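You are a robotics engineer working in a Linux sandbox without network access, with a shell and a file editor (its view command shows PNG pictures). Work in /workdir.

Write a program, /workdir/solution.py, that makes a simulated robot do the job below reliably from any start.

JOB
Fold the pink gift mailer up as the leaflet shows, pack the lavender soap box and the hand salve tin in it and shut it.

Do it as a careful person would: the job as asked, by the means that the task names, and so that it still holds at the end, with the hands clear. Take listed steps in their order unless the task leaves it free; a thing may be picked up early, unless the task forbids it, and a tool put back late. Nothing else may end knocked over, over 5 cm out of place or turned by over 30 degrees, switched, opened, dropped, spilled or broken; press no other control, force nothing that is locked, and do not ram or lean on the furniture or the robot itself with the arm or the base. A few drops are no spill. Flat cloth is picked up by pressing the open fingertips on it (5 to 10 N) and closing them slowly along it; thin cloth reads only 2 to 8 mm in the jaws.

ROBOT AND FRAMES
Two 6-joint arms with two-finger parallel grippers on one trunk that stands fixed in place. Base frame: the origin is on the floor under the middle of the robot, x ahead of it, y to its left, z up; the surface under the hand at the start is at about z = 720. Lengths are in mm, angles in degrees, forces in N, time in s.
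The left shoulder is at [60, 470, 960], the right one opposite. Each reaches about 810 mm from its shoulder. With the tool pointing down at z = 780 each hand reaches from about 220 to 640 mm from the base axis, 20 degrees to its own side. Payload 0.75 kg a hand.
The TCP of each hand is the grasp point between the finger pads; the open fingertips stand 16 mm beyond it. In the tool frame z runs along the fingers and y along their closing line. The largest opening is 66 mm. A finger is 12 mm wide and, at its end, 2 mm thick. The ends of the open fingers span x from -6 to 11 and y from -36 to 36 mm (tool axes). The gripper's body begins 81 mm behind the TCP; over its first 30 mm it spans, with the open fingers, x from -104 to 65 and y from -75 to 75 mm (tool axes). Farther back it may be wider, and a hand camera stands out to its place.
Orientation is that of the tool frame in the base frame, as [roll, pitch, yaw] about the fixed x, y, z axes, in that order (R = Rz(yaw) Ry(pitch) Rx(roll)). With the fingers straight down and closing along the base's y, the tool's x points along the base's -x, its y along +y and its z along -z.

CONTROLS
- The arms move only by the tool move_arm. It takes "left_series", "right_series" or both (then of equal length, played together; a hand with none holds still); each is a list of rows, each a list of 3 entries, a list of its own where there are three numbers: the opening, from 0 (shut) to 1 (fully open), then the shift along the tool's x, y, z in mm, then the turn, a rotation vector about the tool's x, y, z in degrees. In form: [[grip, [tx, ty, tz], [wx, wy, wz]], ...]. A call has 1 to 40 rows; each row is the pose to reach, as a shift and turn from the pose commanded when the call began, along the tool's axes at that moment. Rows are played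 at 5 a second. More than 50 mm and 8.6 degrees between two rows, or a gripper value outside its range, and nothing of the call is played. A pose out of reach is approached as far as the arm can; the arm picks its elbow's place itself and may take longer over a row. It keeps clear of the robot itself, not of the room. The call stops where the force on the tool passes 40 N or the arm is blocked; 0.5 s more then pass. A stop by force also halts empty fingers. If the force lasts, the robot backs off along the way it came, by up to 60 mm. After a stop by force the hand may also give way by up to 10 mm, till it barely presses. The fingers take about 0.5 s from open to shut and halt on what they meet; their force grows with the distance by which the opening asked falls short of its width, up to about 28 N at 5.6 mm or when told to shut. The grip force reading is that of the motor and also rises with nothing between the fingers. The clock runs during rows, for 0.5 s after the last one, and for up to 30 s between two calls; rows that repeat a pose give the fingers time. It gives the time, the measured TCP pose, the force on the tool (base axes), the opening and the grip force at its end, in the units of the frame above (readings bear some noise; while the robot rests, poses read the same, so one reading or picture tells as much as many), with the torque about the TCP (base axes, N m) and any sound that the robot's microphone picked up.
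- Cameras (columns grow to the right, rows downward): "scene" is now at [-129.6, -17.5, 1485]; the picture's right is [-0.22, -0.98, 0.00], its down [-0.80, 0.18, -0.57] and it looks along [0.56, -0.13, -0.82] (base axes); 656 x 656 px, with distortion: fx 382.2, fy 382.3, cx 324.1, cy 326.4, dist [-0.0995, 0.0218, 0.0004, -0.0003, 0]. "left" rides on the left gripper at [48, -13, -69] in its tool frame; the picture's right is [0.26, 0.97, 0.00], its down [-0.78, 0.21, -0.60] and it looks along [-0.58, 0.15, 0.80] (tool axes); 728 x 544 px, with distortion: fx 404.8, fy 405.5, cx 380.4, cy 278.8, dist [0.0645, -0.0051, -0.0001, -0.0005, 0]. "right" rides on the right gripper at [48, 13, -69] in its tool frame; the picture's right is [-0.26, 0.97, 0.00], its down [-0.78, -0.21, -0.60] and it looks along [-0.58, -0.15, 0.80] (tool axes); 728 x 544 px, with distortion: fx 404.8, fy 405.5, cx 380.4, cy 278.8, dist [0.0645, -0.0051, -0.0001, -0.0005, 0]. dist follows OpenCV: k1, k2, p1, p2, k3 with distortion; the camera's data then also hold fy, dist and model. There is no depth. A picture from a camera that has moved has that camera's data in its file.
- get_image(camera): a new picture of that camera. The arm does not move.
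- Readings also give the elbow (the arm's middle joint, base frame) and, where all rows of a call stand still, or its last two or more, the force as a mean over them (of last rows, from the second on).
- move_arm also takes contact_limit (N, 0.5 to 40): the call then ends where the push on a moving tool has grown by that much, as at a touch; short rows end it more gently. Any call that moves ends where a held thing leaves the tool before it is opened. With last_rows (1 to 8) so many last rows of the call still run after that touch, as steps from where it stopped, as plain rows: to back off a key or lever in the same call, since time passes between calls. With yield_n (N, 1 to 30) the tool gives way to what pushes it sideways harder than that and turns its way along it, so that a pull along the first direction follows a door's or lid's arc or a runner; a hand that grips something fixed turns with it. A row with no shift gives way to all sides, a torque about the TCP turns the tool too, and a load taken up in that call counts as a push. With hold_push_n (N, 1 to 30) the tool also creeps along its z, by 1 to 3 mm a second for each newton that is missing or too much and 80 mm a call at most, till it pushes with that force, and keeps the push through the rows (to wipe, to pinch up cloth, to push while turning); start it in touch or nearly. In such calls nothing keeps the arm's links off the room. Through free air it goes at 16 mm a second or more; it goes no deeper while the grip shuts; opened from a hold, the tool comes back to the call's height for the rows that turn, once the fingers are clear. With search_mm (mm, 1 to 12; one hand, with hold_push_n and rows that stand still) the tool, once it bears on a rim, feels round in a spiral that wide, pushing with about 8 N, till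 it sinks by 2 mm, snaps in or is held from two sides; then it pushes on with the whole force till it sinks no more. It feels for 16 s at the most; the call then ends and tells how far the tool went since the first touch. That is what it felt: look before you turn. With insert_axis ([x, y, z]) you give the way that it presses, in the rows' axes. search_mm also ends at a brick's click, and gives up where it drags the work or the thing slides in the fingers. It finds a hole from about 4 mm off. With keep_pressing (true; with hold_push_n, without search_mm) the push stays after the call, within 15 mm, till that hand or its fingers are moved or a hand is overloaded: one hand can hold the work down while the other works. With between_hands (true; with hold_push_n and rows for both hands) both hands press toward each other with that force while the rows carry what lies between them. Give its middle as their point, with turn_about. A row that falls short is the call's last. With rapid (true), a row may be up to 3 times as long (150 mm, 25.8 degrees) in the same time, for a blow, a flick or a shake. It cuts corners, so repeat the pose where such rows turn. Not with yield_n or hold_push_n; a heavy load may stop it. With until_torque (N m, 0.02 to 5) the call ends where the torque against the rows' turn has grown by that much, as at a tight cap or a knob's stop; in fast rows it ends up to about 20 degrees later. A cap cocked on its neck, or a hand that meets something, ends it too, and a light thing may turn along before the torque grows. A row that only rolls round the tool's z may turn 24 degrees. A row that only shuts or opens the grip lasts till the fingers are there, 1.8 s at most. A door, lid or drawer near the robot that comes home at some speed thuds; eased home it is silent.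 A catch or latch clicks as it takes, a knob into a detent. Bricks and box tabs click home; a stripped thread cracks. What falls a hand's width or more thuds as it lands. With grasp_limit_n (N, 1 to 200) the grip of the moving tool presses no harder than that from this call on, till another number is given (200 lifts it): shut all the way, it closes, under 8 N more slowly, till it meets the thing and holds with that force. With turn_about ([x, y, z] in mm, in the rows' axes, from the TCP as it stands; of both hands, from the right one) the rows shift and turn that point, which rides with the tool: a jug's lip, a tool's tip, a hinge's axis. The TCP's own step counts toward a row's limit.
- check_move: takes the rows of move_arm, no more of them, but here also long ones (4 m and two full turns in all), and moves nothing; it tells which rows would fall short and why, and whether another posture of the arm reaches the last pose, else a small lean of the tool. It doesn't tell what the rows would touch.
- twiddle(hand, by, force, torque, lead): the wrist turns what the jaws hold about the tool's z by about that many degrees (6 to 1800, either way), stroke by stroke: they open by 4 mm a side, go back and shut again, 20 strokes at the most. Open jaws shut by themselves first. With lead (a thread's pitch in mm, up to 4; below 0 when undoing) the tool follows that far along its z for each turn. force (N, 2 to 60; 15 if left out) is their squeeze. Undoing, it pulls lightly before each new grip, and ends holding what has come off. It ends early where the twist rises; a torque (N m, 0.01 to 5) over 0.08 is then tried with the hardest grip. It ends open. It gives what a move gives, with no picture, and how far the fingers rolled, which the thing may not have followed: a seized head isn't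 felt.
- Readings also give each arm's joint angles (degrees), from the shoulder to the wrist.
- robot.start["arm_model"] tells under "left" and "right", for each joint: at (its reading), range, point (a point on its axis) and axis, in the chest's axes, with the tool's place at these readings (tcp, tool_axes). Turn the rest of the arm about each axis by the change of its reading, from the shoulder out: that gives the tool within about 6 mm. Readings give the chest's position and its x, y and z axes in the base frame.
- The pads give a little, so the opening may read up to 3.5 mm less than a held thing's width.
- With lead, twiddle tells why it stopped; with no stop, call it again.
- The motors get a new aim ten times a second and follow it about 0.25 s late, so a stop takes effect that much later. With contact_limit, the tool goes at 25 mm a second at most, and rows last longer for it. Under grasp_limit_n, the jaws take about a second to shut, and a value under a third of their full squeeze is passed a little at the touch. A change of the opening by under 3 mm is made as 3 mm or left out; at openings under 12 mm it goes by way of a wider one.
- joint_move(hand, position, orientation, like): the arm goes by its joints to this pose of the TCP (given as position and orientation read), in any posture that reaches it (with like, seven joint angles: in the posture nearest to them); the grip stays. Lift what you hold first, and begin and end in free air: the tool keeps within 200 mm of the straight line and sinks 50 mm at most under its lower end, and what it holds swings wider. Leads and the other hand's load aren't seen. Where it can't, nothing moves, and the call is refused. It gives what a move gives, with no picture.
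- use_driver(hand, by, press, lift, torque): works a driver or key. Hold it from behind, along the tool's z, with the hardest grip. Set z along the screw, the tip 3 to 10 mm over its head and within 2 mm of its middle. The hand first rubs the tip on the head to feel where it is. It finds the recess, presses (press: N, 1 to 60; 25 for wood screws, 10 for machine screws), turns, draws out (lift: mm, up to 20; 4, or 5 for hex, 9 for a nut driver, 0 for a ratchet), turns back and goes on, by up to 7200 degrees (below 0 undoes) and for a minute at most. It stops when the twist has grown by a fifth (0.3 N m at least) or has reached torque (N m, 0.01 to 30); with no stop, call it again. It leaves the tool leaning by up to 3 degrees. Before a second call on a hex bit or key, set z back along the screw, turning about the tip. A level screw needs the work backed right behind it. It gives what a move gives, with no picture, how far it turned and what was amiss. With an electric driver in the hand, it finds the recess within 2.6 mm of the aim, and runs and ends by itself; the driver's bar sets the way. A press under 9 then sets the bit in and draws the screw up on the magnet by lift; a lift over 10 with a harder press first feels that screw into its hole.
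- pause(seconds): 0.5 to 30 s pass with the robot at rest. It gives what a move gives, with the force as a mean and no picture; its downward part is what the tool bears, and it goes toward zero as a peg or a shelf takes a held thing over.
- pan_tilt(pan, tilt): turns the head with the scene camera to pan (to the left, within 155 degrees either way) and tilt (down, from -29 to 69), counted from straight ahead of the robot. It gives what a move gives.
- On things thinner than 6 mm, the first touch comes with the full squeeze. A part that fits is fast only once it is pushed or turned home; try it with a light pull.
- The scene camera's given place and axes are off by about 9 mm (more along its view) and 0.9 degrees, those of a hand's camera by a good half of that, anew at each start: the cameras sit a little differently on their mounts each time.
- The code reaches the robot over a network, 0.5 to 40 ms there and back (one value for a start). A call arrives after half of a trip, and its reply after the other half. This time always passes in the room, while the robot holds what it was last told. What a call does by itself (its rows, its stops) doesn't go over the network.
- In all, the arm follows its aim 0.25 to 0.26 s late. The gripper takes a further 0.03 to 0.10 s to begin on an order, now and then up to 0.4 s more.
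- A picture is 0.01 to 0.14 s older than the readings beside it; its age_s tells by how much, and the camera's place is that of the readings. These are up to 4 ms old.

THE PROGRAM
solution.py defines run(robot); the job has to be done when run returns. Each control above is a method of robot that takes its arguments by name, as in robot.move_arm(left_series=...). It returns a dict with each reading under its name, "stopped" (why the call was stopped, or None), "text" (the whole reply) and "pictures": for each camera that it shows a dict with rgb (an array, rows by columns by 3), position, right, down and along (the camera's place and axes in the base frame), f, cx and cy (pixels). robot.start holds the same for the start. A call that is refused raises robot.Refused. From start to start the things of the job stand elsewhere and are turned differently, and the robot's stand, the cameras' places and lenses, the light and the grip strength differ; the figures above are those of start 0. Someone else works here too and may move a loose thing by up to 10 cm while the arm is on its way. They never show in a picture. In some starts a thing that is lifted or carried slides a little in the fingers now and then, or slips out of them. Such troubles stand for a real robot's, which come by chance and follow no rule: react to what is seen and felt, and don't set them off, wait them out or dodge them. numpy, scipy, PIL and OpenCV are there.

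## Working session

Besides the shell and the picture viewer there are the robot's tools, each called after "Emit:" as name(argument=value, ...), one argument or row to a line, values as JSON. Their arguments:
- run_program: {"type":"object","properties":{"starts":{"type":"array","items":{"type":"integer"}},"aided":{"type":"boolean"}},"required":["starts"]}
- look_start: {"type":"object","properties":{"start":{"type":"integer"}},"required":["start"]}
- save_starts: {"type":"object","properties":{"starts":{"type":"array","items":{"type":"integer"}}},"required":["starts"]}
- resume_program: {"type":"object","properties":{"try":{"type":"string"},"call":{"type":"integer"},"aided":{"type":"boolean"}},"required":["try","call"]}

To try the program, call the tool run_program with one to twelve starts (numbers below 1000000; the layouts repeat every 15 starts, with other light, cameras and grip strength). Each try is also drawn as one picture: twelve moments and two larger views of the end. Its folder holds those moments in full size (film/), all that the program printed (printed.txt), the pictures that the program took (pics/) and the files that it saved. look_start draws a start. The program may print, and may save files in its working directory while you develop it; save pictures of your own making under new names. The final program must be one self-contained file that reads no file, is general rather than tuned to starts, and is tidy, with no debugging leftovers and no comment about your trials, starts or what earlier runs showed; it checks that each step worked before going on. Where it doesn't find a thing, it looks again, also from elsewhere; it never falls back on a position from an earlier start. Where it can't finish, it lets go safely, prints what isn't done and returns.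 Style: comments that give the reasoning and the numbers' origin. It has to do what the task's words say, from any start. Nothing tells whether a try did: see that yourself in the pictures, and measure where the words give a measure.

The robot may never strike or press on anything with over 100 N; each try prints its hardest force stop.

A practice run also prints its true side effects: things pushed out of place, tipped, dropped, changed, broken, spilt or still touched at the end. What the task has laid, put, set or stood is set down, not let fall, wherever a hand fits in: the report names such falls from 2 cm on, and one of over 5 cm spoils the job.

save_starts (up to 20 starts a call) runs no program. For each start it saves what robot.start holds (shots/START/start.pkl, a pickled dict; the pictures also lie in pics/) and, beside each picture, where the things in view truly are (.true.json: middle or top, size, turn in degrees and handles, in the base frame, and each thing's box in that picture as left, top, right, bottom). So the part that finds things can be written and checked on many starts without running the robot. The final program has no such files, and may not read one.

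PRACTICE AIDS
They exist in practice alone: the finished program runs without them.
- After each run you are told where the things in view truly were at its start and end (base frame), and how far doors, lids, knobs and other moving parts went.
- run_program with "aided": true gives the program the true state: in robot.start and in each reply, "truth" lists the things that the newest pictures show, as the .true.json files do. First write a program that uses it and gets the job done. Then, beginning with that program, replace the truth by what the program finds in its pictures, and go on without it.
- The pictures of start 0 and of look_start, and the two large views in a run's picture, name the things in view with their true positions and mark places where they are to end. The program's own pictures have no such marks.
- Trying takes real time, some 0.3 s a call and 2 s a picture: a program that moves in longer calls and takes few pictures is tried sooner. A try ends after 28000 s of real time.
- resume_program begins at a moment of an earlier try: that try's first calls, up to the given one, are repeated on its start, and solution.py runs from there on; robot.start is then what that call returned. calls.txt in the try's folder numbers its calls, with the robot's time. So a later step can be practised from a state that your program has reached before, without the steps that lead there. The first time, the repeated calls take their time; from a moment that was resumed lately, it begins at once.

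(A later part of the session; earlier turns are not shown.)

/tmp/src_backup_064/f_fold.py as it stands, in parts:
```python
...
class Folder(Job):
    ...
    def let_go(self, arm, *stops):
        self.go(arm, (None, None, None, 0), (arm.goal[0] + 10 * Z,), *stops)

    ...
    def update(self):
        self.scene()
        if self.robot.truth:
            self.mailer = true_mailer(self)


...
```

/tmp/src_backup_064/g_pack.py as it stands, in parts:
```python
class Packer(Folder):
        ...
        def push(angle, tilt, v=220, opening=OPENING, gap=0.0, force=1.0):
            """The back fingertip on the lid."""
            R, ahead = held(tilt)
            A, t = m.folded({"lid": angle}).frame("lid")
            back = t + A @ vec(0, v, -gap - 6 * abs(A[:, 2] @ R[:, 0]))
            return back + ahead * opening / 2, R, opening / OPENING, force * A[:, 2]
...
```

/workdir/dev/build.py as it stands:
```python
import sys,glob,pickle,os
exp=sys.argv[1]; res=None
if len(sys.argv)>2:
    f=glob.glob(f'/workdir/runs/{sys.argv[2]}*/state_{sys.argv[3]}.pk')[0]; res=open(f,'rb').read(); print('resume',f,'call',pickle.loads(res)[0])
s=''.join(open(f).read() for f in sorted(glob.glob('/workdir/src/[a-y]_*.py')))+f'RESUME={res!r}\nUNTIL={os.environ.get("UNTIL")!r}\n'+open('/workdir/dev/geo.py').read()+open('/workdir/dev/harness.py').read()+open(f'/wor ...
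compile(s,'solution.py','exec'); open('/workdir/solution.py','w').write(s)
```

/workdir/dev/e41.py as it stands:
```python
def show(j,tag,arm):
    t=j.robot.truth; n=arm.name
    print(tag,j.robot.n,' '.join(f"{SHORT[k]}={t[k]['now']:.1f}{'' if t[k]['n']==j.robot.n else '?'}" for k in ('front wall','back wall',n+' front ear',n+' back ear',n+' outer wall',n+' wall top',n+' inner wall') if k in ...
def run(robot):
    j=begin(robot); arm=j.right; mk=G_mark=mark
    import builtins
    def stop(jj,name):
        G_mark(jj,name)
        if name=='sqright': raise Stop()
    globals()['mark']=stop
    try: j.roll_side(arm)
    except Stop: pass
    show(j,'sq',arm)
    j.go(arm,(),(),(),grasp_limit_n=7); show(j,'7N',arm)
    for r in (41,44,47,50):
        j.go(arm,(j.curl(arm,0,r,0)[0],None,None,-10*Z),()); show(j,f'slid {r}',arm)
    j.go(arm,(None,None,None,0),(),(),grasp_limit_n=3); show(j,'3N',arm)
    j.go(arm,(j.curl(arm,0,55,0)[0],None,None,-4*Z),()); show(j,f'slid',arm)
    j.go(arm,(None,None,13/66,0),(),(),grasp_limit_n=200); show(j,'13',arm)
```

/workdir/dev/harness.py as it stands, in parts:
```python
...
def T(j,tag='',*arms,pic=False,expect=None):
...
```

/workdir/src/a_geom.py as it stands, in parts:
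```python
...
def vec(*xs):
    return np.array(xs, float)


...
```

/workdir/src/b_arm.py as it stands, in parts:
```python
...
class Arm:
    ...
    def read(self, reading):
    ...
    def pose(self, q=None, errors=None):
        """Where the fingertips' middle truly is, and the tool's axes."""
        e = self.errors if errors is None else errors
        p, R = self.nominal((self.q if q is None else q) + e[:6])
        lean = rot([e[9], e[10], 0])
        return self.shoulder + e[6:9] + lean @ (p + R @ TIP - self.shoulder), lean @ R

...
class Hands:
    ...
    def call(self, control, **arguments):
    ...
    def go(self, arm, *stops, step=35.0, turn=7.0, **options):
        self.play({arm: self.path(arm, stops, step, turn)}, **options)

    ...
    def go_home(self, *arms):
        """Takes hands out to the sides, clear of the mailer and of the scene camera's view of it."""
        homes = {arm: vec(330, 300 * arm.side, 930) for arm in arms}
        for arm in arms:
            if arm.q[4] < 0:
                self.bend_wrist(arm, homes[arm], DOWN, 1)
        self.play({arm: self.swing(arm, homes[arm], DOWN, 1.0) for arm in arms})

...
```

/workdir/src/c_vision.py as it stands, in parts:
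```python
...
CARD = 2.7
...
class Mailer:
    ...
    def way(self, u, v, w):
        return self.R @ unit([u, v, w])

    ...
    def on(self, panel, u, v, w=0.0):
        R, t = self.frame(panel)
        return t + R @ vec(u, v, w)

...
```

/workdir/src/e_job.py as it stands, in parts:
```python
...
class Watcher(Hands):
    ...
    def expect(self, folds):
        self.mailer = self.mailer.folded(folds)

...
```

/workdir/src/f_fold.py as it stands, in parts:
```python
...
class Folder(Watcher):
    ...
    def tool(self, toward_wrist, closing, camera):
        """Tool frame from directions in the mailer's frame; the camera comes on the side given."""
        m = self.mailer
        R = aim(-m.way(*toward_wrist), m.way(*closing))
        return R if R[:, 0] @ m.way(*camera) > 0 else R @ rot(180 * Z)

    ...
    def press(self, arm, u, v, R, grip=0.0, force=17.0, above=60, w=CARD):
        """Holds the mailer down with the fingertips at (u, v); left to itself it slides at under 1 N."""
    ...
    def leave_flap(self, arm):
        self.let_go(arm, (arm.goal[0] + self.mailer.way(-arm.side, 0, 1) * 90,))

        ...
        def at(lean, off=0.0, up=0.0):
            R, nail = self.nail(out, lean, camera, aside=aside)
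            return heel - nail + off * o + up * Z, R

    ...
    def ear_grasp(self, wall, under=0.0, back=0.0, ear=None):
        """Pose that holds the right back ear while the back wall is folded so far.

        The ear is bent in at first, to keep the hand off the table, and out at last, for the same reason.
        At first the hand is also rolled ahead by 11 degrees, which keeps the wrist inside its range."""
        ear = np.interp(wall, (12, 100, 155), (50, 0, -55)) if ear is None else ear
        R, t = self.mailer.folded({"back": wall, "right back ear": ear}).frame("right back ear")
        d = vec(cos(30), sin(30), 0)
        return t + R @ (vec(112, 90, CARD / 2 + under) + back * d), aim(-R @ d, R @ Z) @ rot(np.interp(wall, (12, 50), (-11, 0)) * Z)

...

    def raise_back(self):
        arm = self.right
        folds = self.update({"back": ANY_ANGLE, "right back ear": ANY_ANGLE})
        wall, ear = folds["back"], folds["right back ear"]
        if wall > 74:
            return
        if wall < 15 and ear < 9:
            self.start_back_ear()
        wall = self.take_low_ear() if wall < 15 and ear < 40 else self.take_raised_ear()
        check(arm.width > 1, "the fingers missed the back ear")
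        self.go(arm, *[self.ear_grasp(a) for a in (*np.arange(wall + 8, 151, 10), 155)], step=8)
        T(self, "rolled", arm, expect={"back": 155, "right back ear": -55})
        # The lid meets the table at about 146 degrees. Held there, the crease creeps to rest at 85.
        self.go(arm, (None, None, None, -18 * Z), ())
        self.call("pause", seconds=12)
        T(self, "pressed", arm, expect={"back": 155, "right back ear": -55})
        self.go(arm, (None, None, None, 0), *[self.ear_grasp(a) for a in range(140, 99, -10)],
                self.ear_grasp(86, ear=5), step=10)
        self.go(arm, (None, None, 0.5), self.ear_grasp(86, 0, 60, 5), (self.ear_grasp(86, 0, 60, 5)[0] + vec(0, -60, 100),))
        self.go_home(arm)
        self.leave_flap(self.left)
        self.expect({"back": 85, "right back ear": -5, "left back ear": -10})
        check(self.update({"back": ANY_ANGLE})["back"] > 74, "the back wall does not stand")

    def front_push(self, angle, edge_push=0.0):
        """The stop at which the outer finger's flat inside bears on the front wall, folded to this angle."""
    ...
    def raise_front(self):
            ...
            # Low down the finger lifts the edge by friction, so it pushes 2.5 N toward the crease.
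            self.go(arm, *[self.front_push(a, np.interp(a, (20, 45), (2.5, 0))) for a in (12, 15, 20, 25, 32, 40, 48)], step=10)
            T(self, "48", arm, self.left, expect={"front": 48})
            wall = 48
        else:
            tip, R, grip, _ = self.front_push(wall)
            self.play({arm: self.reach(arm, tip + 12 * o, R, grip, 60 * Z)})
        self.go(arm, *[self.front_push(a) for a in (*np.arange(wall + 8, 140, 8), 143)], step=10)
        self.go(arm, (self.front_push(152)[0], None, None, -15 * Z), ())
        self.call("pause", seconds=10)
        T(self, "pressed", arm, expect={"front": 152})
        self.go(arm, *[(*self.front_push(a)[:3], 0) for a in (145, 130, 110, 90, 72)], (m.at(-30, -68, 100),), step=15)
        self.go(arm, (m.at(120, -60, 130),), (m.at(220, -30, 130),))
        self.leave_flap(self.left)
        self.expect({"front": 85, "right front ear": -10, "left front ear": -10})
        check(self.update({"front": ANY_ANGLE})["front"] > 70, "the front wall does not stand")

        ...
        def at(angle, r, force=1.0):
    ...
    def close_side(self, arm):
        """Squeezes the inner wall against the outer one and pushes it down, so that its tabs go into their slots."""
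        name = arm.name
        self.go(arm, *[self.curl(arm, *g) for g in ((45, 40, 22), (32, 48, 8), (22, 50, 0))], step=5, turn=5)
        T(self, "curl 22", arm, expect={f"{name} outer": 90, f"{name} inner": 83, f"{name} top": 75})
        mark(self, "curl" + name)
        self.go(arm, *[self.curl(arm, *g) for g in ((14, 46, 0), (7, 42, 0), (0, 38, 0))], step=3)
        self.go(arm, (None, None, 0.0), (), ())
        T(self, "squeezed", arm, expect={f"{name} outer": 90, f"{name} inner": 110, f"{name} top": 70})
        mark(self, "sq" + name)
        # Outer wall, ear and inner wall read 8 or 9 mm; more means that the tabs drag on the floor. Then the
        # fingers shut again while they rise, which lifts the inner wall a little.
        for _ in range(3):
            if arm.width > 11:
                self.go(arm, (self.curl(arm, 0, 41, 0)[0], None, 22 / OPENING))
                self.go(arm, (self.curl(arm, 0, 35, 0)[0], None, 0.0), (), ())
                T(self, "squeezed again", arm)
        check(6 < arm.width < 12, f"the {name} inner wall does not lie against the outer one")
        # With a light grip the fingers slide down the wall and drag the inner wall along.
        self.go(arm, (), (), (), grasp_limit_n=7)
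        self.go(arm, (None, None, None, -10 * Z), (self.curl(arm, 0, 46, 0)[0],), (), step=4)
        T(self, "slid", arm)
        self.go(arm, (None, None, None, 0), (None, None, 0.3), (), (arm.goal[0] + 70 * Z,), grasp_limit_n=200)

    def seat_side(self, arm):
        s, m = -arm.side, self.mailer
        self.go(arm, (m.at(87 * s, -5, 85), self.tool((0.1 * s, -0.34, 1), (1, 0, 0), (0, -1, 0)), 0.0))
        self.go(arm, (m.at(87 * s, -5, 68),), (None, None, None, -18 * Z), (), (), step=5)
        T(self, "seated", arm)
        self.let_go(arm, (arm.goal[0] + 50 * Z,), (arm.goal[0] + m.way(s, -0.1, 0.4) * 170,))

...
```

Emit:
resume_program(
  try="runs/069_start0",
  call=178,
  aided=true,
)

```text
start 0: the program ran to its end; ended at 451 s after 10 calls; force stops 0; side effects: none; picture: runs/072_start0/film.png
truly, at the start (base frame, mm): pink gift mailer middle [312.0, -7.0, 721.0], turned -114.0 degrees; lavender soap box middle [301.0, -417.0, 733.0], turned -76.0 degrees; pink gift mailer inside top [316.0, -9.0, 723.0], turned -114.0 degrees; hand salve tin middle [393.0, -401.0, 732.0], turned -80.0 degrees; pink gift mailer front wall middle [229.0, 29.0, 721.0], turned to 0.0 degrees (shut 90.0, open 0.0); pink gift mailer right outer wall middle [262.0, -122.0, 721.0], turned to -0.0 degrees (shut 90.0, open 0.0); pink gift mailer back wall middle [395.0, -43.0, 721.0], turned to -0.0 degrees (shut 90.0, open 0.0); pink gift mailer right wall top middle [248.0, -154.0, 721.0], turned to 0.0 degrees (shut 90.0, open 0.0); pink gift mailer right back ear middle [347.0, -149.0, 721.0], turned to 0.0 degrees (shut 90.0, open 0.0); pink gift mailer left outer wall middle [362.0, 107.0, 721.0], turned to -0.0 degrees (shut 90.0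, open 0.0); pink gift mailer right inner wall middle [234.0, -185.0, 721.0], turned to 0.0 degrees (shut 90.0, open 0.0); outer shower door middle [168.0, -645.0, 944.0], slid to 0.0 (shut 0.0, open 580.0); pink gift mailer left front ear middle [276.0, 135.0, 721.0], turned to -0.0 degrees (shut 90.0, open 0.0); pink gift mailer left back ear middle [440.0, 64.0, 721.0], turned to 0.0 degrees (shut 90.0, open 0.0); pink gift mailer left wall top middle [376.0, 139.0, 721.0], turned to 0.0 degrees (shut 90.0, open 0.0); pink gift mailer lid middle [476.0, -79.0, 721.0], turned to -0.0 degrees (shut 90.0, open 0.0)
truly, at the end (base frame, mm): pink gift mailer middle [396.0, 19.0, 721.0], turned -88.0 degrees; lavender soap box middle [301.0, -417.0, 733.0], turned -76.0 degrees; pink gift mailer inside top [400.0, 20.0, 723.0], turned -88.0 degrees; hand salve tin middle [393.0, -401.0, 732.0], turned -80.0 degrees; pink gift mailer right inner wall middle [400.0, -84.0, 788.0], turned to 66.6 degrees (shut 90.0, open 0.0); pink gift mailer left back ear middle [432.0, 115.0, 756.0], turned to 81.0 degrees (shut 90.0, open 0.0); pink gift mailer left front ear middle [357.0, 112.0, 753.0], turned to 81.6 degrees (shut 90.0, open 0.0); pink gift mailer right wall top middle [401.0, -113.0, 774.0], turned to 41.4 degrees (shut 90.0, open 0.0); pink gift mailer left lid wing middle [476.0, 128.0, 840.0], turned to -1.5 degrees (shut 90.0, open 0.0); pink gift mailer right outer wall middle [400.0, -94.0, 746.0], turned to 51.3 degrees (shut 90.0, open 0.0); pink gift mailer left outer wall middle [391.0, 144.0, 721.0], turned to -0.0 degrees (shut 90.0, open 0.0); pink gift mailer right lid wing middle [483.0, -83.0, 840.0], turned to 1.3 degrees (shut 90.0, open 0.0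); pink gift mailer left wall top middle [390.0, 179.0, 722.0], turned to 0.5 degrees (shut 90.0, open 0.0); pink gift mailer lid middle [479.0, 22.0, 840.0], turned to -1.1 degrees (shut 90.0, open 0.0); pink gift mailer back wall middle [461.0, 22.0, 753.0], turned to 79.0 degrees (shut 90.0, open 0.0); pink gift mailer front wall middle [335.0, 17.0, 753.0], turned to 86.0 degrees (shut 90.0, open 0.0)
truly, parts that move: pink gift mailer front wall turns from 90 (shut) to 0 (open) degrees: 0 at the start, 0 to 86 on the way, 86 at the end; pink gift mailer right outer wall turns from 90 (shut) to 0 (open) degrees: -0 at the start, -0 to 90 on the way, 51.3 at the end; pink gift mailer back wall turns from 90 (shut) to 0 (open) degrees: -0 at the start, -0 to 84.8 on the way, 79 at the end; pink gift mailer right wall top turns from 90 (shut) to 0 (open) degrees: 0 at the start, 0 to 68.3 on the way, 41.4 at the end; pink gift mailer right back ear turns from 90 (shut) to 0 (open) degrees: 0 at the start, 0 to 0 on the way, 0 at the end; pink gift mailer left outer wall turns from 90 (shut) to 0 (open) degrees: -0 at the start, -0 to 6.9 on the way, -0 at the end; pink gift mailer right inner wall turns from 90 (shut) to 0 (open) degrees: 0 at the start, 0 to 112.5 on the way, 66.6 at the end; outer shower door slides from 0 (shut) to 580 (open) mm: 0 at the start, 0 to 0 on the way, 0 at the end
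loose 179 F=84.4 B=82.7 rfe=89.6 rO=90.0 rT=67.5 rI=112.5 w 9.2 tip [ 91.5 -13.1  27.5] F [-3.  1. -1.] lean [-0.2 -0.2  0.4] tilt 2
[180] astride: F=84 B=83 rfe=90 lfe=81 lbe=81 rO=90 rT=68 rI=112 rW=1 | off [ 0.4 -2.7] 0.3 tilt 3 z 725.0 | l miss [-0 -3 -7] F [-2 -2 1] w 36 d405/lid:-11 d405/tuck:-1 d405/left wing:-11 | r miss [ 2 -1 0] F [-2 2 1] w 9 f+/right top:0 f+/right inner:-1
astride 180 F=84.4 B=82.7 rfe=89.6 rO=90.0 rT=67.5 rI=112.5 w 9.2 tip [ 91.6 -13.   28.2] F [-2.  2.  1.] lean [-0.2 -0.2  0.2] tilt 3
[181] pinched: lfe=86 lbe=87 | off [ 0.6 -2.7] 0.3 tilt 4 z 726.0 | l miss [-1 -1 -8] F [-3 -2 1] w 2 d405/lid:-12 d405/tuck:-0 f+/left back ear:-1 f-/left back ear:-0 f+/left front ear:-1 f-/left front ear:-0 d405/left wing:-13
pinched 181 F=84.4 B=82.7 rfe=89.6 rO=90.0 rT=67.5 rI=112.5 w 9.2 tip [ 91.5 -12.8  28.4] F [-1.  1.  0.] lean [-0.2 -0.2  0.2] tilt 4
[182] dragged: B=84 lfe=88 lbe=89 lO=2 lW=-2 | off [ 1.2 -1.7] 1.0 tilt 2 z 724.0 | l miss [ 1 -1 -3] F [-4 -3 12] w 2 d405/lid:-14 f+/left back ear:-1 f-/left back ear:-1 f+/left front ear:-1 f-/left front ear:-1 d405/left wing:-15
dragged 182 F=85.0 B=83.8 rfe=89.6 rO=90.0 rT=67.5 rI=112.5 w 9.2 tip [ 91.1 -13.5  28.6] F [-2.  1.  0.] lean [-0.2 -0.2  0.2] tilt 2
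7N 184 F=85.2 B=83.9 rfe=89.6 rO=90.0 rT=67.5 rI=112.5 w 9.0 tip [ 91.2 -13.5  28.7] F [-2.  0. -0.] lean [-0.2 -0.2  0.2] tilt 2
slid 185 F=85.7 B=84.1 rfe=89.6 rO=90.0 rT=68.3 rI=111.6 w 9.2 tip [ 91.8 -13.7  20.1] F [ 2. -2. 12.] lean [ 0.  -0.4 -0.4] tilt 0
up 186 F=86.0 B=84.8 rfe=88.4 rO=82.0 rT=42.5 rI=67.2 w 20.9 tip [ 83.6 -13.9  93.2] F [-1.  0. -2.] lean [ 0.  -0.1 -0.1] tilt 7
up 188 F=86.0? B=79.0 rfe=83.7 rO=51.3 rT=41.4 rI=66.6 w 20.9 tip [ 91.  -12.3  94.3] F [-2.  1. -0.] lean [ 0.1  0.4 -0.1] tilt 0
```

```bash
cd /workdir; sed -n 3,30p dev/e41.py; cat runs/069_start0/printed.txt | tail -22 | cut -c1-200; grep -h "squeezed:\|slid:\|seated:\|curl 22\|click" runs/0[3-6]*/printed.txt | grep -v wing | cut -c1-130 | tail -50
```

```text
    print(tag,j.robot.n,' '.join(f"{SHORT[k]}={t[k]['now']:.1f}{'' if t[k]['n']==j.robot.n else '?'}" for k in ('front wall','back wall',n+' front ear',n+' back ear',n+' outer wall',n+' wall top',n+' inner wall') if k in t),'w',arm.width,'tip',(j.mailer.R.T@(arm.pose()[0]-true_mailer(j).at(0,0))).round(1),'F',(j.mailer.R.T@arm.force).round(),'lean',rotvec(arm.pose()[1]@arm.goal[1].T)@j.mailer.R,'tilt',t['pink gift mailer']['tilt'])
def run(robot):
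    j=begin(robot); arm=j.right; mk=G_mark=mark
    import builtins
    def stop(jj,name):
        G_mark(jj,name)
        if name=='sqright': raise Stop()
    globals()['mark']=stop
    try: j.roll_side(arm)
    except Stop: pass
    show(j,'sq',arm)
    j.go(arm,(),(),(),grasp_limit_n=7); show(j,'7N',arm)
    for r in (41,44,47,50):
        j.go(arm,(j.curl(arm,0,r,0)[0],None,None,-10*Z),()); show(j,f'slid {r}',arm)
    j.go(arm,(None,None,None,0),(),(),grasp_limit_n=3); show(j,'3N',arm)
    j.go(arm,(j.curl(arm,0,55,0)[0],None,None,-4*Z),()); show(j,f'slid',arm)
    j.go(arm,(None,None,13/66,0),(),(),grasp_limit_n=200); show(j,'13',arm)
   see [400.8  15.5 -89.8] 0.96 {'back': 75} err [ 0.3 -1.5 -0. ]
   see [401.   15.6 -89.9] 0.96 {'back': 75} err [ 0.5 -1.3 -0.1]
[154] nipped: rfe=81 rbe=79 lfe=82 lbe=81 rI=1 | off [-1.3 -0.5] 0.1 | r miss [ 2 -1 0] F [ 0 0 12] w 65 f-/right top:-0 f+/right inner:0
[155] tilted: rfe=84 rT=11 rI=23 | off [-1.3 -0.5] 0.1 | r miss [ 1 -1 -0] F [ 3 -3 17] w 64 f-/right back ear:-4 f-/right front ear:-6 f-/right outer:1 f-/right top:-0 f+/right inner:-0 f-/right inne
   see [400.6  15.2 -89.8] 0.96 {'back': 75} err [ 0.5 -1.6 -0. ]
[170] under: F=88 B=84 lid=1 tuck=-1 rfe=81 rT=8 rI=20 rW=1 | off [-2.8 0.3] 0.2 | r miss [ 2 -1 0] F [ 6 1 -0] w 0
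[171] up: F=84 B=80 rfe=88 rbe=87 rO=79 | off [-2.8 0.3] 0.2 | r miss [-1 -1 0] F [ 3 -2 2] w 25
[173] curl 60: B=81 rfe=90 rbe=96 rO=90 rT=74 rI=39 | off [-2.8 0.3] 0.2 | r miss [-1 3 6] F [ 3 -1 2] w 47 f+/right inner:-0 d405/right wing:-2
[175] curl 22: rbe=89 rO=89 rT=72 rI=87 | off [-4.8 -0.7] 1.0 | r miss [-3 1 1] F [ 3 -2 3] w 28 f+/right inner:-1
MARK curlright call 175 t 428.3
   MSG 176 stopped in row 9 (right hand): the held thing left the tool; the commanded pose is now the measured one
[178] squeezed: B=83 rO=90 rT=68 rI=112 | off [ 0.2 -2.9] 0.7 tilt 2 z 725.0 | r miss [ 2 -1 -1] F [-3 1 -0] w 8 f-/right outer:1 f+/right top:-0 f+/right inner:-2
MARK sqright call 178 t 433.8
sq 178 F=84.4 B=82.7 rfe=89.6 rbe=89.6 rO=90.0 rT=67.5 rI=112.4 w 8.3 tip [ 91.7 -13.   27.3] F [-3.  1. -0.] lean [-0.2 -0.2  0.4] tilt 2
7N 179 F=84.4 B=82.7 rfe=89.6 rbe=89.6 rO=90.0 rT=67.4 rI=112.5 w 8.7 tip [ 91.5 -13.1  27.5] F [-2.  2.  0.] lean [-0.2 -0.2  0.4] tilt 2
slid 41 180 F=84.4 B=82.7 rfe=89.6 rbe=89.6 rO=90.0 rT=67.5 rI=112.5 w 8.7 tip [ 91.5 -14.1  22.5] F [-0. -2.  9.] lean [-0.4 -0.6 -0. ] tilt 0
slid 44 181 F=84.4 B=82.7 rfe=89.6 rbe=89.6 rO=90.0 rT=67.7 rI=112.2 w 9.0 tip [ 91.6 -13.9  21. ] F [ 2. -2. 11.] lean [-0.3 -0.6 -0.2] tilt 0
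slid 47 182 F=84.4 B=82.7 rfe=89.6 rbe=89.6 rO=90.1 rT=68.0 rI=111.9 w 9.2 tip [ 91.7 -13.3  18.9] F [ 3. -1. 12.] lean [-0.1 -0.5 -0.2] tilt 0
slid 50 183 F=84.4 B=82.8 rfe=89.8 rbe=89.8 rO=90.2 rT=68.3 rI=111.7 w 9.0 tip [ 91.7 -13.2  15.9] F [ 2. -1. 12.] lean [-0.1 -0.5 -0.1] tilt 0
3N 184 F=84.4 B=82.8 rfe=89.6 rbe=89.6 rO=90.0 rT=68.8 rI=111.2 w 9.2 tip [ 91.6 -13.8  12.5] F [ 3. -2.  2.] lean [-0.3 -0.4 -0.4] tilt 0
slid 185 F=84.4 B=82.8 rfe=89.6 rbe=89.6 rO=90.0 rT=68.8 rI=111.2 w 9.2 tip [ 91.9 -14.4  10.5] F [ 2. -2.  6.] lean [ 0.   0.2 -0.2] tilt 0
13 186 F=84.4 B=82.7 rfe=89.6 rbe=89.6 rO=89.9 rT=67.2 rI=110.7 w 11.5 tip [ 90.7 -15.1   7.8] F [ 2. -1.  2.] lean [-0.3 -0.1 -0.2] tilt 0
[161] squeezed: rfe=117 rT=6 rI=97 | off [-6.6 5.2] 0.2 | r miss [-22 11 38] F [ 7 -9 28] w 23 f-/right outer:-0 f-/right top:-0 f
[145] squeezed: B=79 rT=34 rI=124 | off [-4.7 0.4] 0.6 | r miss [-8 4 14] F [ 3 -4 15] w 16 f-/right outer:-0 f+/right inner:-1
[160] squeezed: rT=85 | off [-5.5 -0.1] -0.7 tilt 1 z 723.0 | r miss [-8 8 14] F [ 0 -1 3] w 14 d405/tuck:0 f-/right outer:-1 f-/r
[168] squeezed: rO=90 rT=68 rI=112 | off [ 0.5 -4.4] -0.4 tilt 1 z 723.0 | r miss [0 0 3] F [-2 1 -2] w 8 f-/right outer:-1 f+/rig
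   MSG 181 heard: click, click
[151] curl 22: rT=88 rI=71 | off [-3. -0.8] -0.0 | r miss [-3 1 2] F [ 1 -1 3] w 27 f-/right outer:-0 f+/right inner:1
[156] squeezed: | off [ 2.3 -3.6] 0.3 tilt 1 z 725.0 | r miss [ 2 -2 -0] F [-2 1 0] w 8 f-/right outer:-1 f-/right top:0 f+/right 
[158] slid: rT=78 rI=102 | off [ 3.7 -4.3] -0.0 | r miss [ 4 -3 -3] F [ 1 -2 9] w 9 f-/right outer:-0 f+/right inner:-0
   MSG 162 heard: click, click
[162] seated: F=88 rfe=90 rbe=90 lfe=85 lbe=81 rO=90 rT=95 rI=85 rW=1 | off [0.1 0.4] -0.1 tilt 2 z 725.0 | r miss [ 3 -0 -1] F [-
[190] curl 22: lI=61 | off [ 5.3 -2.9] -5.4 | l miss [ 3 1 -2] F [-3 -1 3] w 28 f-/front:-0 f+/left outer:0 f+/left top:0 f-/left 
[194] squeezed: | off [-0.1 3.3] -0.8 | l miss [-0 -1 -0] F [ 4 2 -0] w 8 f+/left outer:-1 f+/left top:0 f-/left inner:-0
[196] slid: lid=0 lT=81 | off [-0.9 2.3] -0.1 | l miss [-1 -2 -3] F [ 0 -1 8] w 9 f-/front:-2 f+/left outer:-0 f-/left inner:-0
[200] seated: lT=92 lI=87 | off [0.5 0.8] 0.0 tilt 1 z 723.0 | l miss [-1 1 0] F [ 2 2 17] w 0 d405/tuck:-1 f+/left top:0 f-/left 
[227] tuck squeezed: lid=3 tuck=48 | off [-3. 1.1] -0.4 tilt 6 z 727.0 | r miss [-7 12 42] F [ 8 -8 23] w 0
[229] tuck squeezed: B=90 tuck=172 lW=-0 | off [2.6 3.2] 0.4 | r miss [-3 0 -3] F [ 4 -3 4] w 7 f+/lid:-1 f-/tuck:-1
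[164] curl 22: rO=89 rT=95 rI=62 | off [-3.4 0.3] 0.4 | r miss [-3 -0 2] F [ 3 -2 3] w 28 f-/right outer:0 f+/right inner:-0
[167] squeezed: | off [1.3 0.5] 0.3 tilt 1 z 725.0 | r miss [ 1 1 -1] F [-2 2 0] w 8 f-/right outer:-0 f-/right top:1 f+/right inn
   MSG 169 heard: click, click
[169] slid: B=87 rT=80 rI=101 | off [3.6 0.3] -0.3 | r miss [ 4 -1 -3] F [ 3 -1 8] w 9 f-/right outer:0 f+/right inner:-1
[173] seated: rT=86 rI=94 | off [0. 0.] 0.0 tilt 1 z 723.0 | r miss [ 1 -0 0] F [-2 2 17] w 0 f+/right top:-0 f-/right top:-0 f+/r
[201] curl 22: lI=61 | off [ 5.8 -2.8] -4.0 | l miss [ 4 -1 -2] F [-2 -2 3] w 28 f+/left outer:-0 f+/left top:0 f-/left inner:-0
   MSG 202 heard: click, click
[204] squeezed: | off [-1.6 2. ] -0.9 tilt 1 z 724.0 | l miss [-1 -1 -0] F [ 4 2 -0] w 8 f+/left outer:-1 f+/left top:-0 f-/left i
[206] slid: B=89 | off [-3.6 1.2] -0.3 | l miss [-4 -2 -4] F [-0 -1 9] w 9 f+/left outer:-0 f-/left inner:0
[210] seated: lT=92 lI=87 | off [0. 0.] 0.0 tilt 1 z 723.0 | l miss [-1 -1 -0] F [ 2 1 18] w 0 d405/tuck:-1 f+/left top:-0 f-/left
[175] curl 22: rbe=89 rO=89 rT=70 rI=88 | off [-5.7 -1. ] 1.1 | r miss [-3 1 2] F [ 2 -2 2] w 28 f+/right inner:-1
[178] squeezed: B=83 rO=90 rT=67 rI=113 | off [-0.4 -2.1] 0.7 tilt 2 z 725.0 | r miss [ 1 -0 -1] F [-4 3 1] w 8 f-/right outer:1 f
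[180] slid: | off [ 2.3 -2.9] 0.3 | r miss [ 4 -2 -2] F [ 2 -2 10] w 9 f+/right top:1 f+/right inner:-2
[168] curl 22: B=84 rbe=89 rO=89 rT=89 rI=70 | off [-4.9 -1.7] 2.1 | r miss [-3 0 2] F [ 3 -3 3] w 28 f+/right inner:-0
[171] squeezed: rO=90 rT=70 rI=110 | off [ 0.4 -0.6] 0.8 | r miss [ 2 -1 -0] F [-1 1 -0] w 8 f-/right outer:1 f+/right top:-0 f+/r
[173] slid: rT=80 rI=100 | off [ 0.4 -0.6] 0.8 | r miss [ 2 -2 -2] F [-0 -1 9] w 9 f-/right outer:1 f+/right inner:-1
   MSG 177 heard: click, click
[177] seated: F=88 B=88 rT=88 rI=92 | off [-0.3 0.8] 0.3 | r miss [0 0 1] F [-3 2 18] w 0 f-/right top:1
[205] curl 22: rT=87 lO=89 lT=98 lI=63 | off [ 5.3 -10.3] -8.6 | l miss [ 2 -0 -3] F [-2 -2 2] w 27 d405/lid:-1 d405/tuck:-1 f+/le
[208] squeezed: lT=76 lI=104 | off [-1.2 3.8] 0.4 | l miss [-1 0 -0] F [3 2 0] w 8 f+/left outer:-1 f+/left top:1 f-/left top:1 f-
   MSG 210 heard: click, click
[210] slid: lT=81 lI=100 | off [-2.4 1.8] 0.4 | l miss [-3 -1 -1] F [-0 0 8] w 9 d405/tuck:1 f+/left outer:0 f-/left inner:-0
[214] seated: lT=87 lI=92 | off [0.2 0.8] -0.1 | l miss [-2 1 -0] F [ 3 1 19] w 0 d405/tuck:-1 f+/left outer:1 f+/left top:0 f-/le
[175] curl 22: rbe=89 rO=89 rT=72 rI=87 | off [-4.8 -0.7] 1.0 | r miss [-3 1 1] F [ 3 -2 3] w 28 f+/right inner:-1
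[178] squeezed: B=83 rO=90 rT=68 rI=112 | off [ 0.2 -2.9] 0.7 tilt 2 z 725.0 | r miss [ 2 -1 -1] F [-3 1 -0] w 8 f-/right outer:1 
```

```bash
cd /workdir; python3 - <<'E'
p='src/f_fold.py'; s=open(p).read()
a=s.index("        self.go(arm, *[self.ear_grasp(a) for a in (*np.arange(wall + 8, 151, 10), 155)], step=8)")
b=s.index("        self.expect({\"back\": 85, \"right back ear\": -5")
s=s[:a]+'''        self.go(arm, *[self.ear_grasp(a) for a in (*np.arange(wall + 8, 135, 10), 140)], (None, None, None, -5 * Z), step=8)
        T(self, "rolled", arm, expect={"back": 140, "right back ear": -45})
        self.leave_flap(other)
        self.expect({"back": 138, "right back ear": -45})
        self.update()
        # From 140 degrees on the ears' roots bear on the floor, and it takes a push near the wall's top to go on.
        # From 150 the wall comes to rest at 88, upright enough for the side walls to go over its ears.
        u, v, w = self.mailer.R.T @ (self.mailer.on("back", -30, 113) - self.mailer.at(0, 0))
        self.press(other, u, v, self.tool((-0.55, 0.3, 0.8), (0, 1, -0.3), (-1, 0, -1)), w=w, force=10)
        T(self, "pressed", arm, other, expect={"back": 150, "right back ear": -50})
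        for _ in range(2):
            self.go(other, (other.pose()[0], None, None, -20 * Z), ())
            T(self, "pressed", arm, other, expect={"back": 150, "right back ear": -50})
        self.call("pause", seconds=10)
        self.let_go(other, (other.goal[0] + self.mailer.way(-1, 0.2, 0.7) * 230,))
        self.go(arm, (None, None, None, 0), *[self.ear_grasp(a) for a in range(130, 99, -10)],
                self.ear_grasp(88, ear=5), step=10)
        self.go(arm, (None, None, 0.5), self.ear_grasp(88, 0, 60, 5), (self.ear_grasp(88, 0, 60, 5)[0] + vec(0, -60, 100),))
        self.go_home(arm)
'''+s[b:]
s=s.replace('''    def raise_back(self):
        arm = self.right''','''    def raise_back(self):
        arm, other = self.right, self.left''')
s=s.replace("self.go(arm, (self.front_push(152)[0], None, None, -15 * Z), ())","self.go(arm, (self.front_push(152)[0], None, None, -19 * Z), ())")
open(p,'w').write(s)
E
UNTIL=right python3 dev/build.py e40 068_start0 moved
```

```text
resume /workdir/runs/068_start0/state_moved.pk call 60
```

Emit:
resume_program(
  try="runs/068_start0",
  call=60,
  aided=true,
)

```text
start 0: the program ran to its end; ended at 443 s after 135 calls; force stops 0; side effects: none; picture: runs/073_start0/film.png
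truly, at the start (base frame, mm): pink gift mailer middle [312.0, -7.0, 721.0], turned -114.0 degrees; lavender soap box middle [301.0, -417.0, 733.0], turned -76.0 degrees; pink gift mailer inside top [316.0, -9.0, 723.0], turned -114.0 degrees; hand salve tin middle [393.0, -401.0, 732.0], turned -80.0 degrees; pink gift mailer front wall middle [229.0, 29.0, 721.0], turned to 0.0 degrees (shut 90.0, open 0.0); pink gift mailer right outer wall middle [262.0, -122.0, 721.0], turned to -0.0 degrees (shut 90.0, open 0.0); pink gift mailer back wall middle [395.0, -43.0, 721.0], turned to -0.0 degrees (shut 90.0, open 0.0); pink gift mailer right wall top middle [248.0, -154.0, 721.0], turned to 0.0 degrees (shut 90.0, open 0.0); pink gift mailer right back ear middle [347.0, -149.0, 721.0], turned to 0.0 degrees (shut 90.0, open 0.0); pink gift mailer left outer wall middle [362.0, 107.0, 721.0], turned to -0.0 degrees (shut 90.0, open 0.0); pink gift mailer right inner wall middle [234.0, -185.0, 721.0], turned to 0.0 degrees (shut 90.0, open 0.0); outer shower door middle [168.0, -645.0, 944.0], slid to 0.0 (shut 0.0, open 580.0); pink gift mailer left front ear middle [276.0, 135.0, 721.0], turned to -0.0 degrees (shut 90.0, open 0.0); pink gift mailer left back ear middle [440.0, 64.0, 721.0], turned to 0.0 degrees (shut 90.0, open 0.0); pink gift mailer left wall top middle [376.0, 139.0, 721.0], turned to 0.0 degrees (shut 90.0, open 0.0); pink gift mailer lid middle [476.0, -79.0, 721.0], turned to -0.0 degrees (shut 90.0, open 0.0)
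truly, at the end (base frame, mm): pink gift mailer middle [371.0, -135.0, 779.0], turned -80.0 degrees; lavender soap box middle [301.0, -417.0, 733.0], turned -76.0 degrees; pink gift mailer inside top [373.0, -134.0, 775.0], turned -80.0 degrees; hand salve tin middle [393.0, -401.0, 732.0], turned -80.0 degrees; pink gift mailer right front ear middle [410.0, -223.0, 823.0], turned to 82.4 degrees (shut 90.0, open 0.0); pink gift mailer right outer wall middle [414.0, -242.0, 785.0], turned to 51.3 degrees (shut 90.0, open 0.0); pink gift mailer right wall top middle [444.0, -257.0, 792.0], turned to 34.2 degrees (shut 90.0, open 0.0); pink gift mailer front wall middle [384.0, -132.0, 848.0], turned to 82.0 degrees (shut 90.0, open 0.0); pink gift mailer right inner wall middle [455.0, -227.0, 796.0], turned to 68.9 degrees (shut 90.0, open 0.0); pink gift mailer right back ear middle [432.0, -220.0, 747.0], turned to 80.1 degrees (shut 90.0, open 0.0); bamboo gift tray middle [346.0, -409.0, 725.0], turned -80.0 degrees; pink gift mailer left front ear middle [377.0, -38.0, 824.0], turned to 81.3 degrees (shut 90.0, open 0.0); pink gift mailer back wall middle [417.0, -127.0, 722.0], turned to 75.1 degrees (shut 90.0, open 0.0); pink gift mailer left inner wall middle [339.0, 57.0, 779.0], turned to 1.0 degrees (shut 90.0, open 0.0); pink gift mailer right lid wing middle [523.0, -215.0, 722.0], turned to 0.9 degrees (shut 90.0, open 0.0); pink gift mailer left wall top middle [344.0, 23.0, 779.0], turned to 0.8 degrees (shut 90.0, open 0.0)
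truly, parts that move: pink gift mailer front wall turns from 90 (shut) to 0 (open) degrees: 0 at the start, 0 to 149.3 on the way, 82 at the end; pink gift mailer right outer wall turns from 90 (shut) to 0 (open) degrees: -0 at the start, -0.1 to 90.5 on the way, 51.3 at the end; pink gift mailer back wall turns from 90 (shut) to 0 (open) degrees: -0 at the start, -0 to 138.1 on the way, 75.1 at the end; pink gift mailer right wall top turns from 90 (shut) to 0 (open) degrees: 0 at the start, 0 to 66.1 on the way, 34.2 at the end; pink gift mailer right back ear turns from 90 (shut) to 0 (open) degrees: 0 at the start, -35.3 to 159 on the way, 80.1 at the end; pink gift mailer left outer wall turns from 90 (shut) to 0 (open) degrees: -0 at the start, -1.5 to 2 on the way, 0.9 at the end; pink gift mailer right inner wall turns from 90 (shut) to 0 (open) degrees: 0 at the start, 0 to 121.3 on the way, 68.9 at the end; outer shower door slides from 0 (shut) to 580 (open) mm: 0 at the start, 0 to 0 on the way, 0 at the end
0 f-/right top:-0 f+/right inner:1 f+/table:0
[156] tilted: rfe=84 rT=11 rI=24 | off [-1.5 -0.1] 0.0 | r miss [ 1 -0 -0] F [ 4 -3 15] w 64 f-/right back ear:-4 f-/right front ear:-6 f-/right outer:1 f-/right top:-1 f+/right inner:0 f-/right inner:0
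   see [408.6  12.4 -89.1] 0.94 {'back': 73} err [ 0.4 -1.6 -0. ]
[170] under: F=89 B=80 lid=1 rfe=82 rT=8 rI=21 rW=2 | off [-2.2 0.3] 0.1 | r miss [1 0 1] F [ 5 1 -2] w 0
[171] up: F=86 B=78 rfe=88 rbe=87 rO=80 rI=20 | off [-2.2 0.3] 0.1 | r miss [-2 -1 -0] F [ 2 -3 2] w 25
[173] curl 60: rfe=92 rbe=97 rO=90 rT=66 rI=47 | off [-2.4 0.3] 0.2 | r miss [-1 4 7] F [ 2 -0 2] w 47 f+/right inner:-0
[175] curl 22: B=79 rfe=89 rbe=89 rO=89 rT=57 rI=99 | off [-7.8 -0.4] -0.2 | r miss [-6 1 6] F [ 1 -3 4] w 29 f+/right inner:-1
MARK curlright call 175 t 417.1
[177] squeezed: B=81 rO=90 rT=58 rI=121 | off [-1.2 -4.6] 1.1 tilt 1 z 724.0 | r miss [ 1 -1 -1] F [-3 2 -4] w 8 f+/right front ear:0 f+/right top:-1 f+/right inner:-2
MARK sqright call 177 t 421.1
[179] slid: rT=60 rI=120 | off [ 0.1 -4.8] 0.9 | r miss [ 2 -1 5] F [ 8 -8 22] w 8 f+/right front ear:1 f+/right top:-0 f+/right inner:-2
   see [442.6   9.  -79.7] 0.54 {'back': 88} err [43.2  4.9  7. ]
   see [442.8   8.  -79.7] 0.57 {'back': 87} err [43.4  3.8  7. ]
RETRY 181 the mailer is not to be seen as it should be [('roll_side', 1306), ('update', 888)]
[181] failed: F=83 rT=55 rI=114 | off [ 8.1 -9.3] 2.4 tilt 17 z 772.0
MARK fail1 call 181 t 426.3
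   see [424.3   4.6 -84.9] 0.19 {'back': 88} err [ 49.9 142.7  -4.5]
   see [477.9 -91.  -50.4] 0.15 {'back': 86} err [103.5  47.1  30. ]
RETRY 191 the mailer is not to be seen as it should be [('roll_side', 1283), ('update', 888)]
[191] failed: B=75 lid=-0 rbe=80 rO=51 rT=34 rI=69 lI=1 | off [149.9 -36.6] 8.6 tilt 75 z 779.0
MARK fail2 call 191 t 440.3
   see [424.4   4.6 -84.8] 0.20 {'back': 88} err [ 50.  142.7  -4.3]
   see [480.  -90.4 -50.6] 0.15 {'back': 87} err [105.5  47.6  29.9]
RETRY 193 the mailer is not to be seen as it should be [('roll_side', 1283), ('update', 888)]
[193] failed: | off [149.9 -36.6] 8.6 tilt 75 z 779.0
MARK fail3 call 193 t 441.6
   see [424.3   4.8 -84.9] 0.20 {'back': 88} err [ 49.9 142.8  -4.4]
   see [424.3   4.7 -84.9] 0.19 {'back': 88} err [ 49.9 142.8  -4.4]
RETRY 195 the mailer is not to be seen as it should be [('roll_side', 1283), ('update', 888)]
[195] failed: | off [149.9 -36.6] 8.6 tilt 75 z 779.0
MARK fail4 call 195 t 443.0
STOP the mailer is not to be seen as it should be
```

```bash
cd /workdir; head -24 runs/073_start0/printed.txt | cut -c1-250; ls runs/073_start0/film; grep -n "" runs/073_start0/calls.txt | sed -n 74,90p
```

```text
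   see [354.2   9.1 -93.8] 1.00 {'back': 0, 'right back ear': 16} err [ 0.3 -0.9 -0. ]
MARK moved call 61 t 127.6
   see [354.2   8.9 -93.8] 0.99 {'back': 0} err [ 0.4 -0.6  0.1]
[68] under: rbe=26 | off [-0.6 -0.4] -0.1 | r miss [-7 -2 2] F [ 0 2 -2] w 33 f-/right back ear:-0
[70] pinched: B=6 lid=-7 rbe=50 | off [-0.6 -0.4] 0.6 | r miss [ 0 2 -4] F [-6 4 -2] w 5 f+/right back ear:-2 f-/right back ear:0 | l miss [ 2 -0 -0] F [ 2 2 14] w 0
[75] rolled: B=136 lid=-1 rbe=-34 lbe=-2 | off [ 11.7 -10.6] 8.0 | r miss [ 6 7 -2] F [-0 3 -0] w 2 f+/right back ear:-0 f-/right back ear:-0
   see [339.1   1.1 -85.7] 0.94 {'back': 139} err [ 0.8 -0.2 -0.2]
[80] pressed: F=1 | off [-1. -2.2] 0.5 | r miss [ 2 1 -2] F [0 1 1] w 2 f+/right back ear:0 f-/right back ear:-1 | l miss [-1 3 -2] F [2 0 4] w 0 f+/back:1 f-/back:1
[81] pressed: B=138 rbe=-35 lbe=-4 | off [-1.2 -2.7] 0.2 | r miss [ 2 1 -2] F [ 1 1 -1] w 2 f+/right back ear:-0 f-/right back ear:-0 | l miss [-5 6 -7] F [ 3 3 14] w 0 f-/back:1
[82] pressed: | off [-1.2 -2.7] 0.2 | r miss [ 2 0 -2] F [-0 1 -2] w 2 f+/right back ear:-0 f-/right back ear:-0 | l miss [-4 7 -6] F [ 3 1 15] w 0
   see [339.2   3.8 -86.4] 0.96 {'back': 80} err [ 0.2 -0.1  0.5]
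[89] DONE the back wall: B=79 tuck=-1 rfe=1 rbe=-3 lbe=-1 rT=1 rI=1 | off [-0.1 -0.2] -0.5
MARK back call 89 t 191.4
   see [339.1   3.8 -86.5] 0.96 {'back': 80, 'front': 5} err [ 0.1 -0.1  0.4]
   see [406.6  13.9 -89.7] 0.94 {'back': 77} err [-0.6 -1.4  0.1]
   see [406.6  14.1 -89.7] 0.94 {'back': 77} err [-0.5 -1.1  0.1]
[103] nipped: B=77 | off [-1.4 1.2] 0.2 | r miss [ 1 1 -0] F [ 0 -1 14] w 66 f+/floor:-0 f-/front:-1 f-/table:1
[104] tilted: F=35 | off [-1.4 1.2] 0.2 | r miss [ 1 0 -1] F [ 3 -5 15] w 63 f+/floor:-1 f-/front:-2
[109] 48: F=32 lO=-2 lT=8 | off [-2.8 2.2] 0.1 tilt 6 z 741.0 | r miss [-4 -8 -2] F [-2 -3 -6] w 66 f-/front:1 | l miss [-0 2 -0] F [-1 -1 20] w 66
[112] pressed: F=149 rfe=-31 lfe=-31 lO=-0 lT=0 | off [-1.8 3. ] 0.7 | r miss [-0 -0 -0] F [-1 1 17] w 31 f-/front:-0
   see [408.1  13.6 -89.2] 0.93 {'back': 77, 'front': 88} err [-0.4 -1.3 -0.1]
[116] DONE the front wall: F=88 rfe=-14 lfe=-14 | off [-1.3 0.4] 0.1
MARK front call 116 t 268.2
   see [408.3  13.5 -89.1] 0.94 {'back': 78, 'right back ear': -4, 'right front ear': -12} err [-0.2 -1.4  0. ]
00_128s.png
01_135s.png
02_160s.png
03_191s.png
04_206s.png
05_260s.png
06_273s.png
07_305s.png
08_332s.png
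09_378s.png
10_426s.png
11_443s.png
74:74 151.7 s move_arm
75:75 158.4 s move_arm
76:76 160.4 s move_arm
77:77 160.4 s get_image
78:78 163.8 s move_arm
79:79 164.9 s move_arm
80:80 165.6 s move_arm
81:81 166.7 s move_arm
82:82 167.7 s move_arm
83:83 178.2 s pause
84:84 181.1 s move_arm
85:85 184.4 s move_arm
86:86 186.9 s move_arm
87:87 190.2 s joint_move
88:88 191.4 s move_arm
89:89 191.4 s get_image
90:90 191.8 s get_image
```

```bash
cd /workdir; python3 - <<'E'
p='src/f_fold.py'; s=open(p).read()
a=s.index("        self.go(arm, *[self.ear_grasp(a) for a in (*np.arange(wall + 8, 135, 10), 140)]")
b=s.index("        self.expect({\"back\": 85, \"right back ear\": -5")
s=s[:a]+'''        self.go(arm, *[self.ear_grasp(a) for a in (*np.arange(wall + 8, 145, 10), 150)], step=8)
        T(self, "rolled", arm, expect={"back": 150, "right back ear": -48})
        # From 136 degrees on the ears' roots bear on the floor, and the wall goes on only under a firm push.
        self.go(arm, (None, None, None, -20 * Z), ())
        T(self, "pressed", arm, expect={"back": 150, "right back ear": -48})
        self.call("pause", seconds=12)
        self.go(arm, (None, None, None, 0), *[self.ear_grasp(a) for a in range(140, 99, -10)],
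                self.ear_grasp(90, ear=5), step=10)
        self.go(arm, (None, None, 0.5), self.ear_grasp(90, 0, 60, 5), (self.ear_grasp(90, 0, 60, 5)[0] + vec(0, -60, 100),))
        self.go_home(arm)
        self.leave_flap(other)
'''+s[b:]
s=s.replace("vec(112, 90, CARD / 2 + under)","vec(106, 106, CARD / 2 + under)")
s=s.replace("self.go(arm, (self.front_push(152)[0], None, None, -19 * Z), ())","self.go(arm, (self.front_push(152)[0], None, None, -17 * Z), ())")
a=s.index("        self.go(arm, (None, None, None, 0), (None, None, 0.3), (), (arm.goal[0] + 70 * Z,), grasp_limit_n=200)")
b=s.index("    def seat_side")
s=s[:a]+'''        # Should the wall spring open again, only wide open fingers let go of it without lifting the box.
        self.go(arm, (None, None, None, 0), (None, None, 1.0), (), (arm.goal[0] + self.mailer.way(-arm.side, 0, 4) * 80,),
                grasp_limit_n=200)

'''+s[b:]
open(p,'w').write(s)
E
python3 dev/build.py e40 062 cal; MC=0 N=12 timeout 500 python3 dev/dry.py 2>&1 | tail -15; UNTIL=right python3 dev/build.py e40 068_start0 moved
```

```text
resume /workdir/runs/062_start2/state_cal.pk call 31
4 big joint [pack:1419, pick:1386] step right [ -0. 4. -1. -42. 1. 42.] [ 18. 10. 152. -128. 5. 140.]
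5 big joint [pack:1419, put_in:1401] step right [ -0. -6. 0. 33. 0. -34.] [ 26. 14. 144. -65. 10. 101.]
6 tray right [fold_ears:1174, fold_ear:1163] [ 403. -263. 751.]
12 tray right [roll_side:1293, raise_side:1232] [ 348. -320. 750.]
resume /workdir/runs/068_start0/state_moved.pk call 60
```

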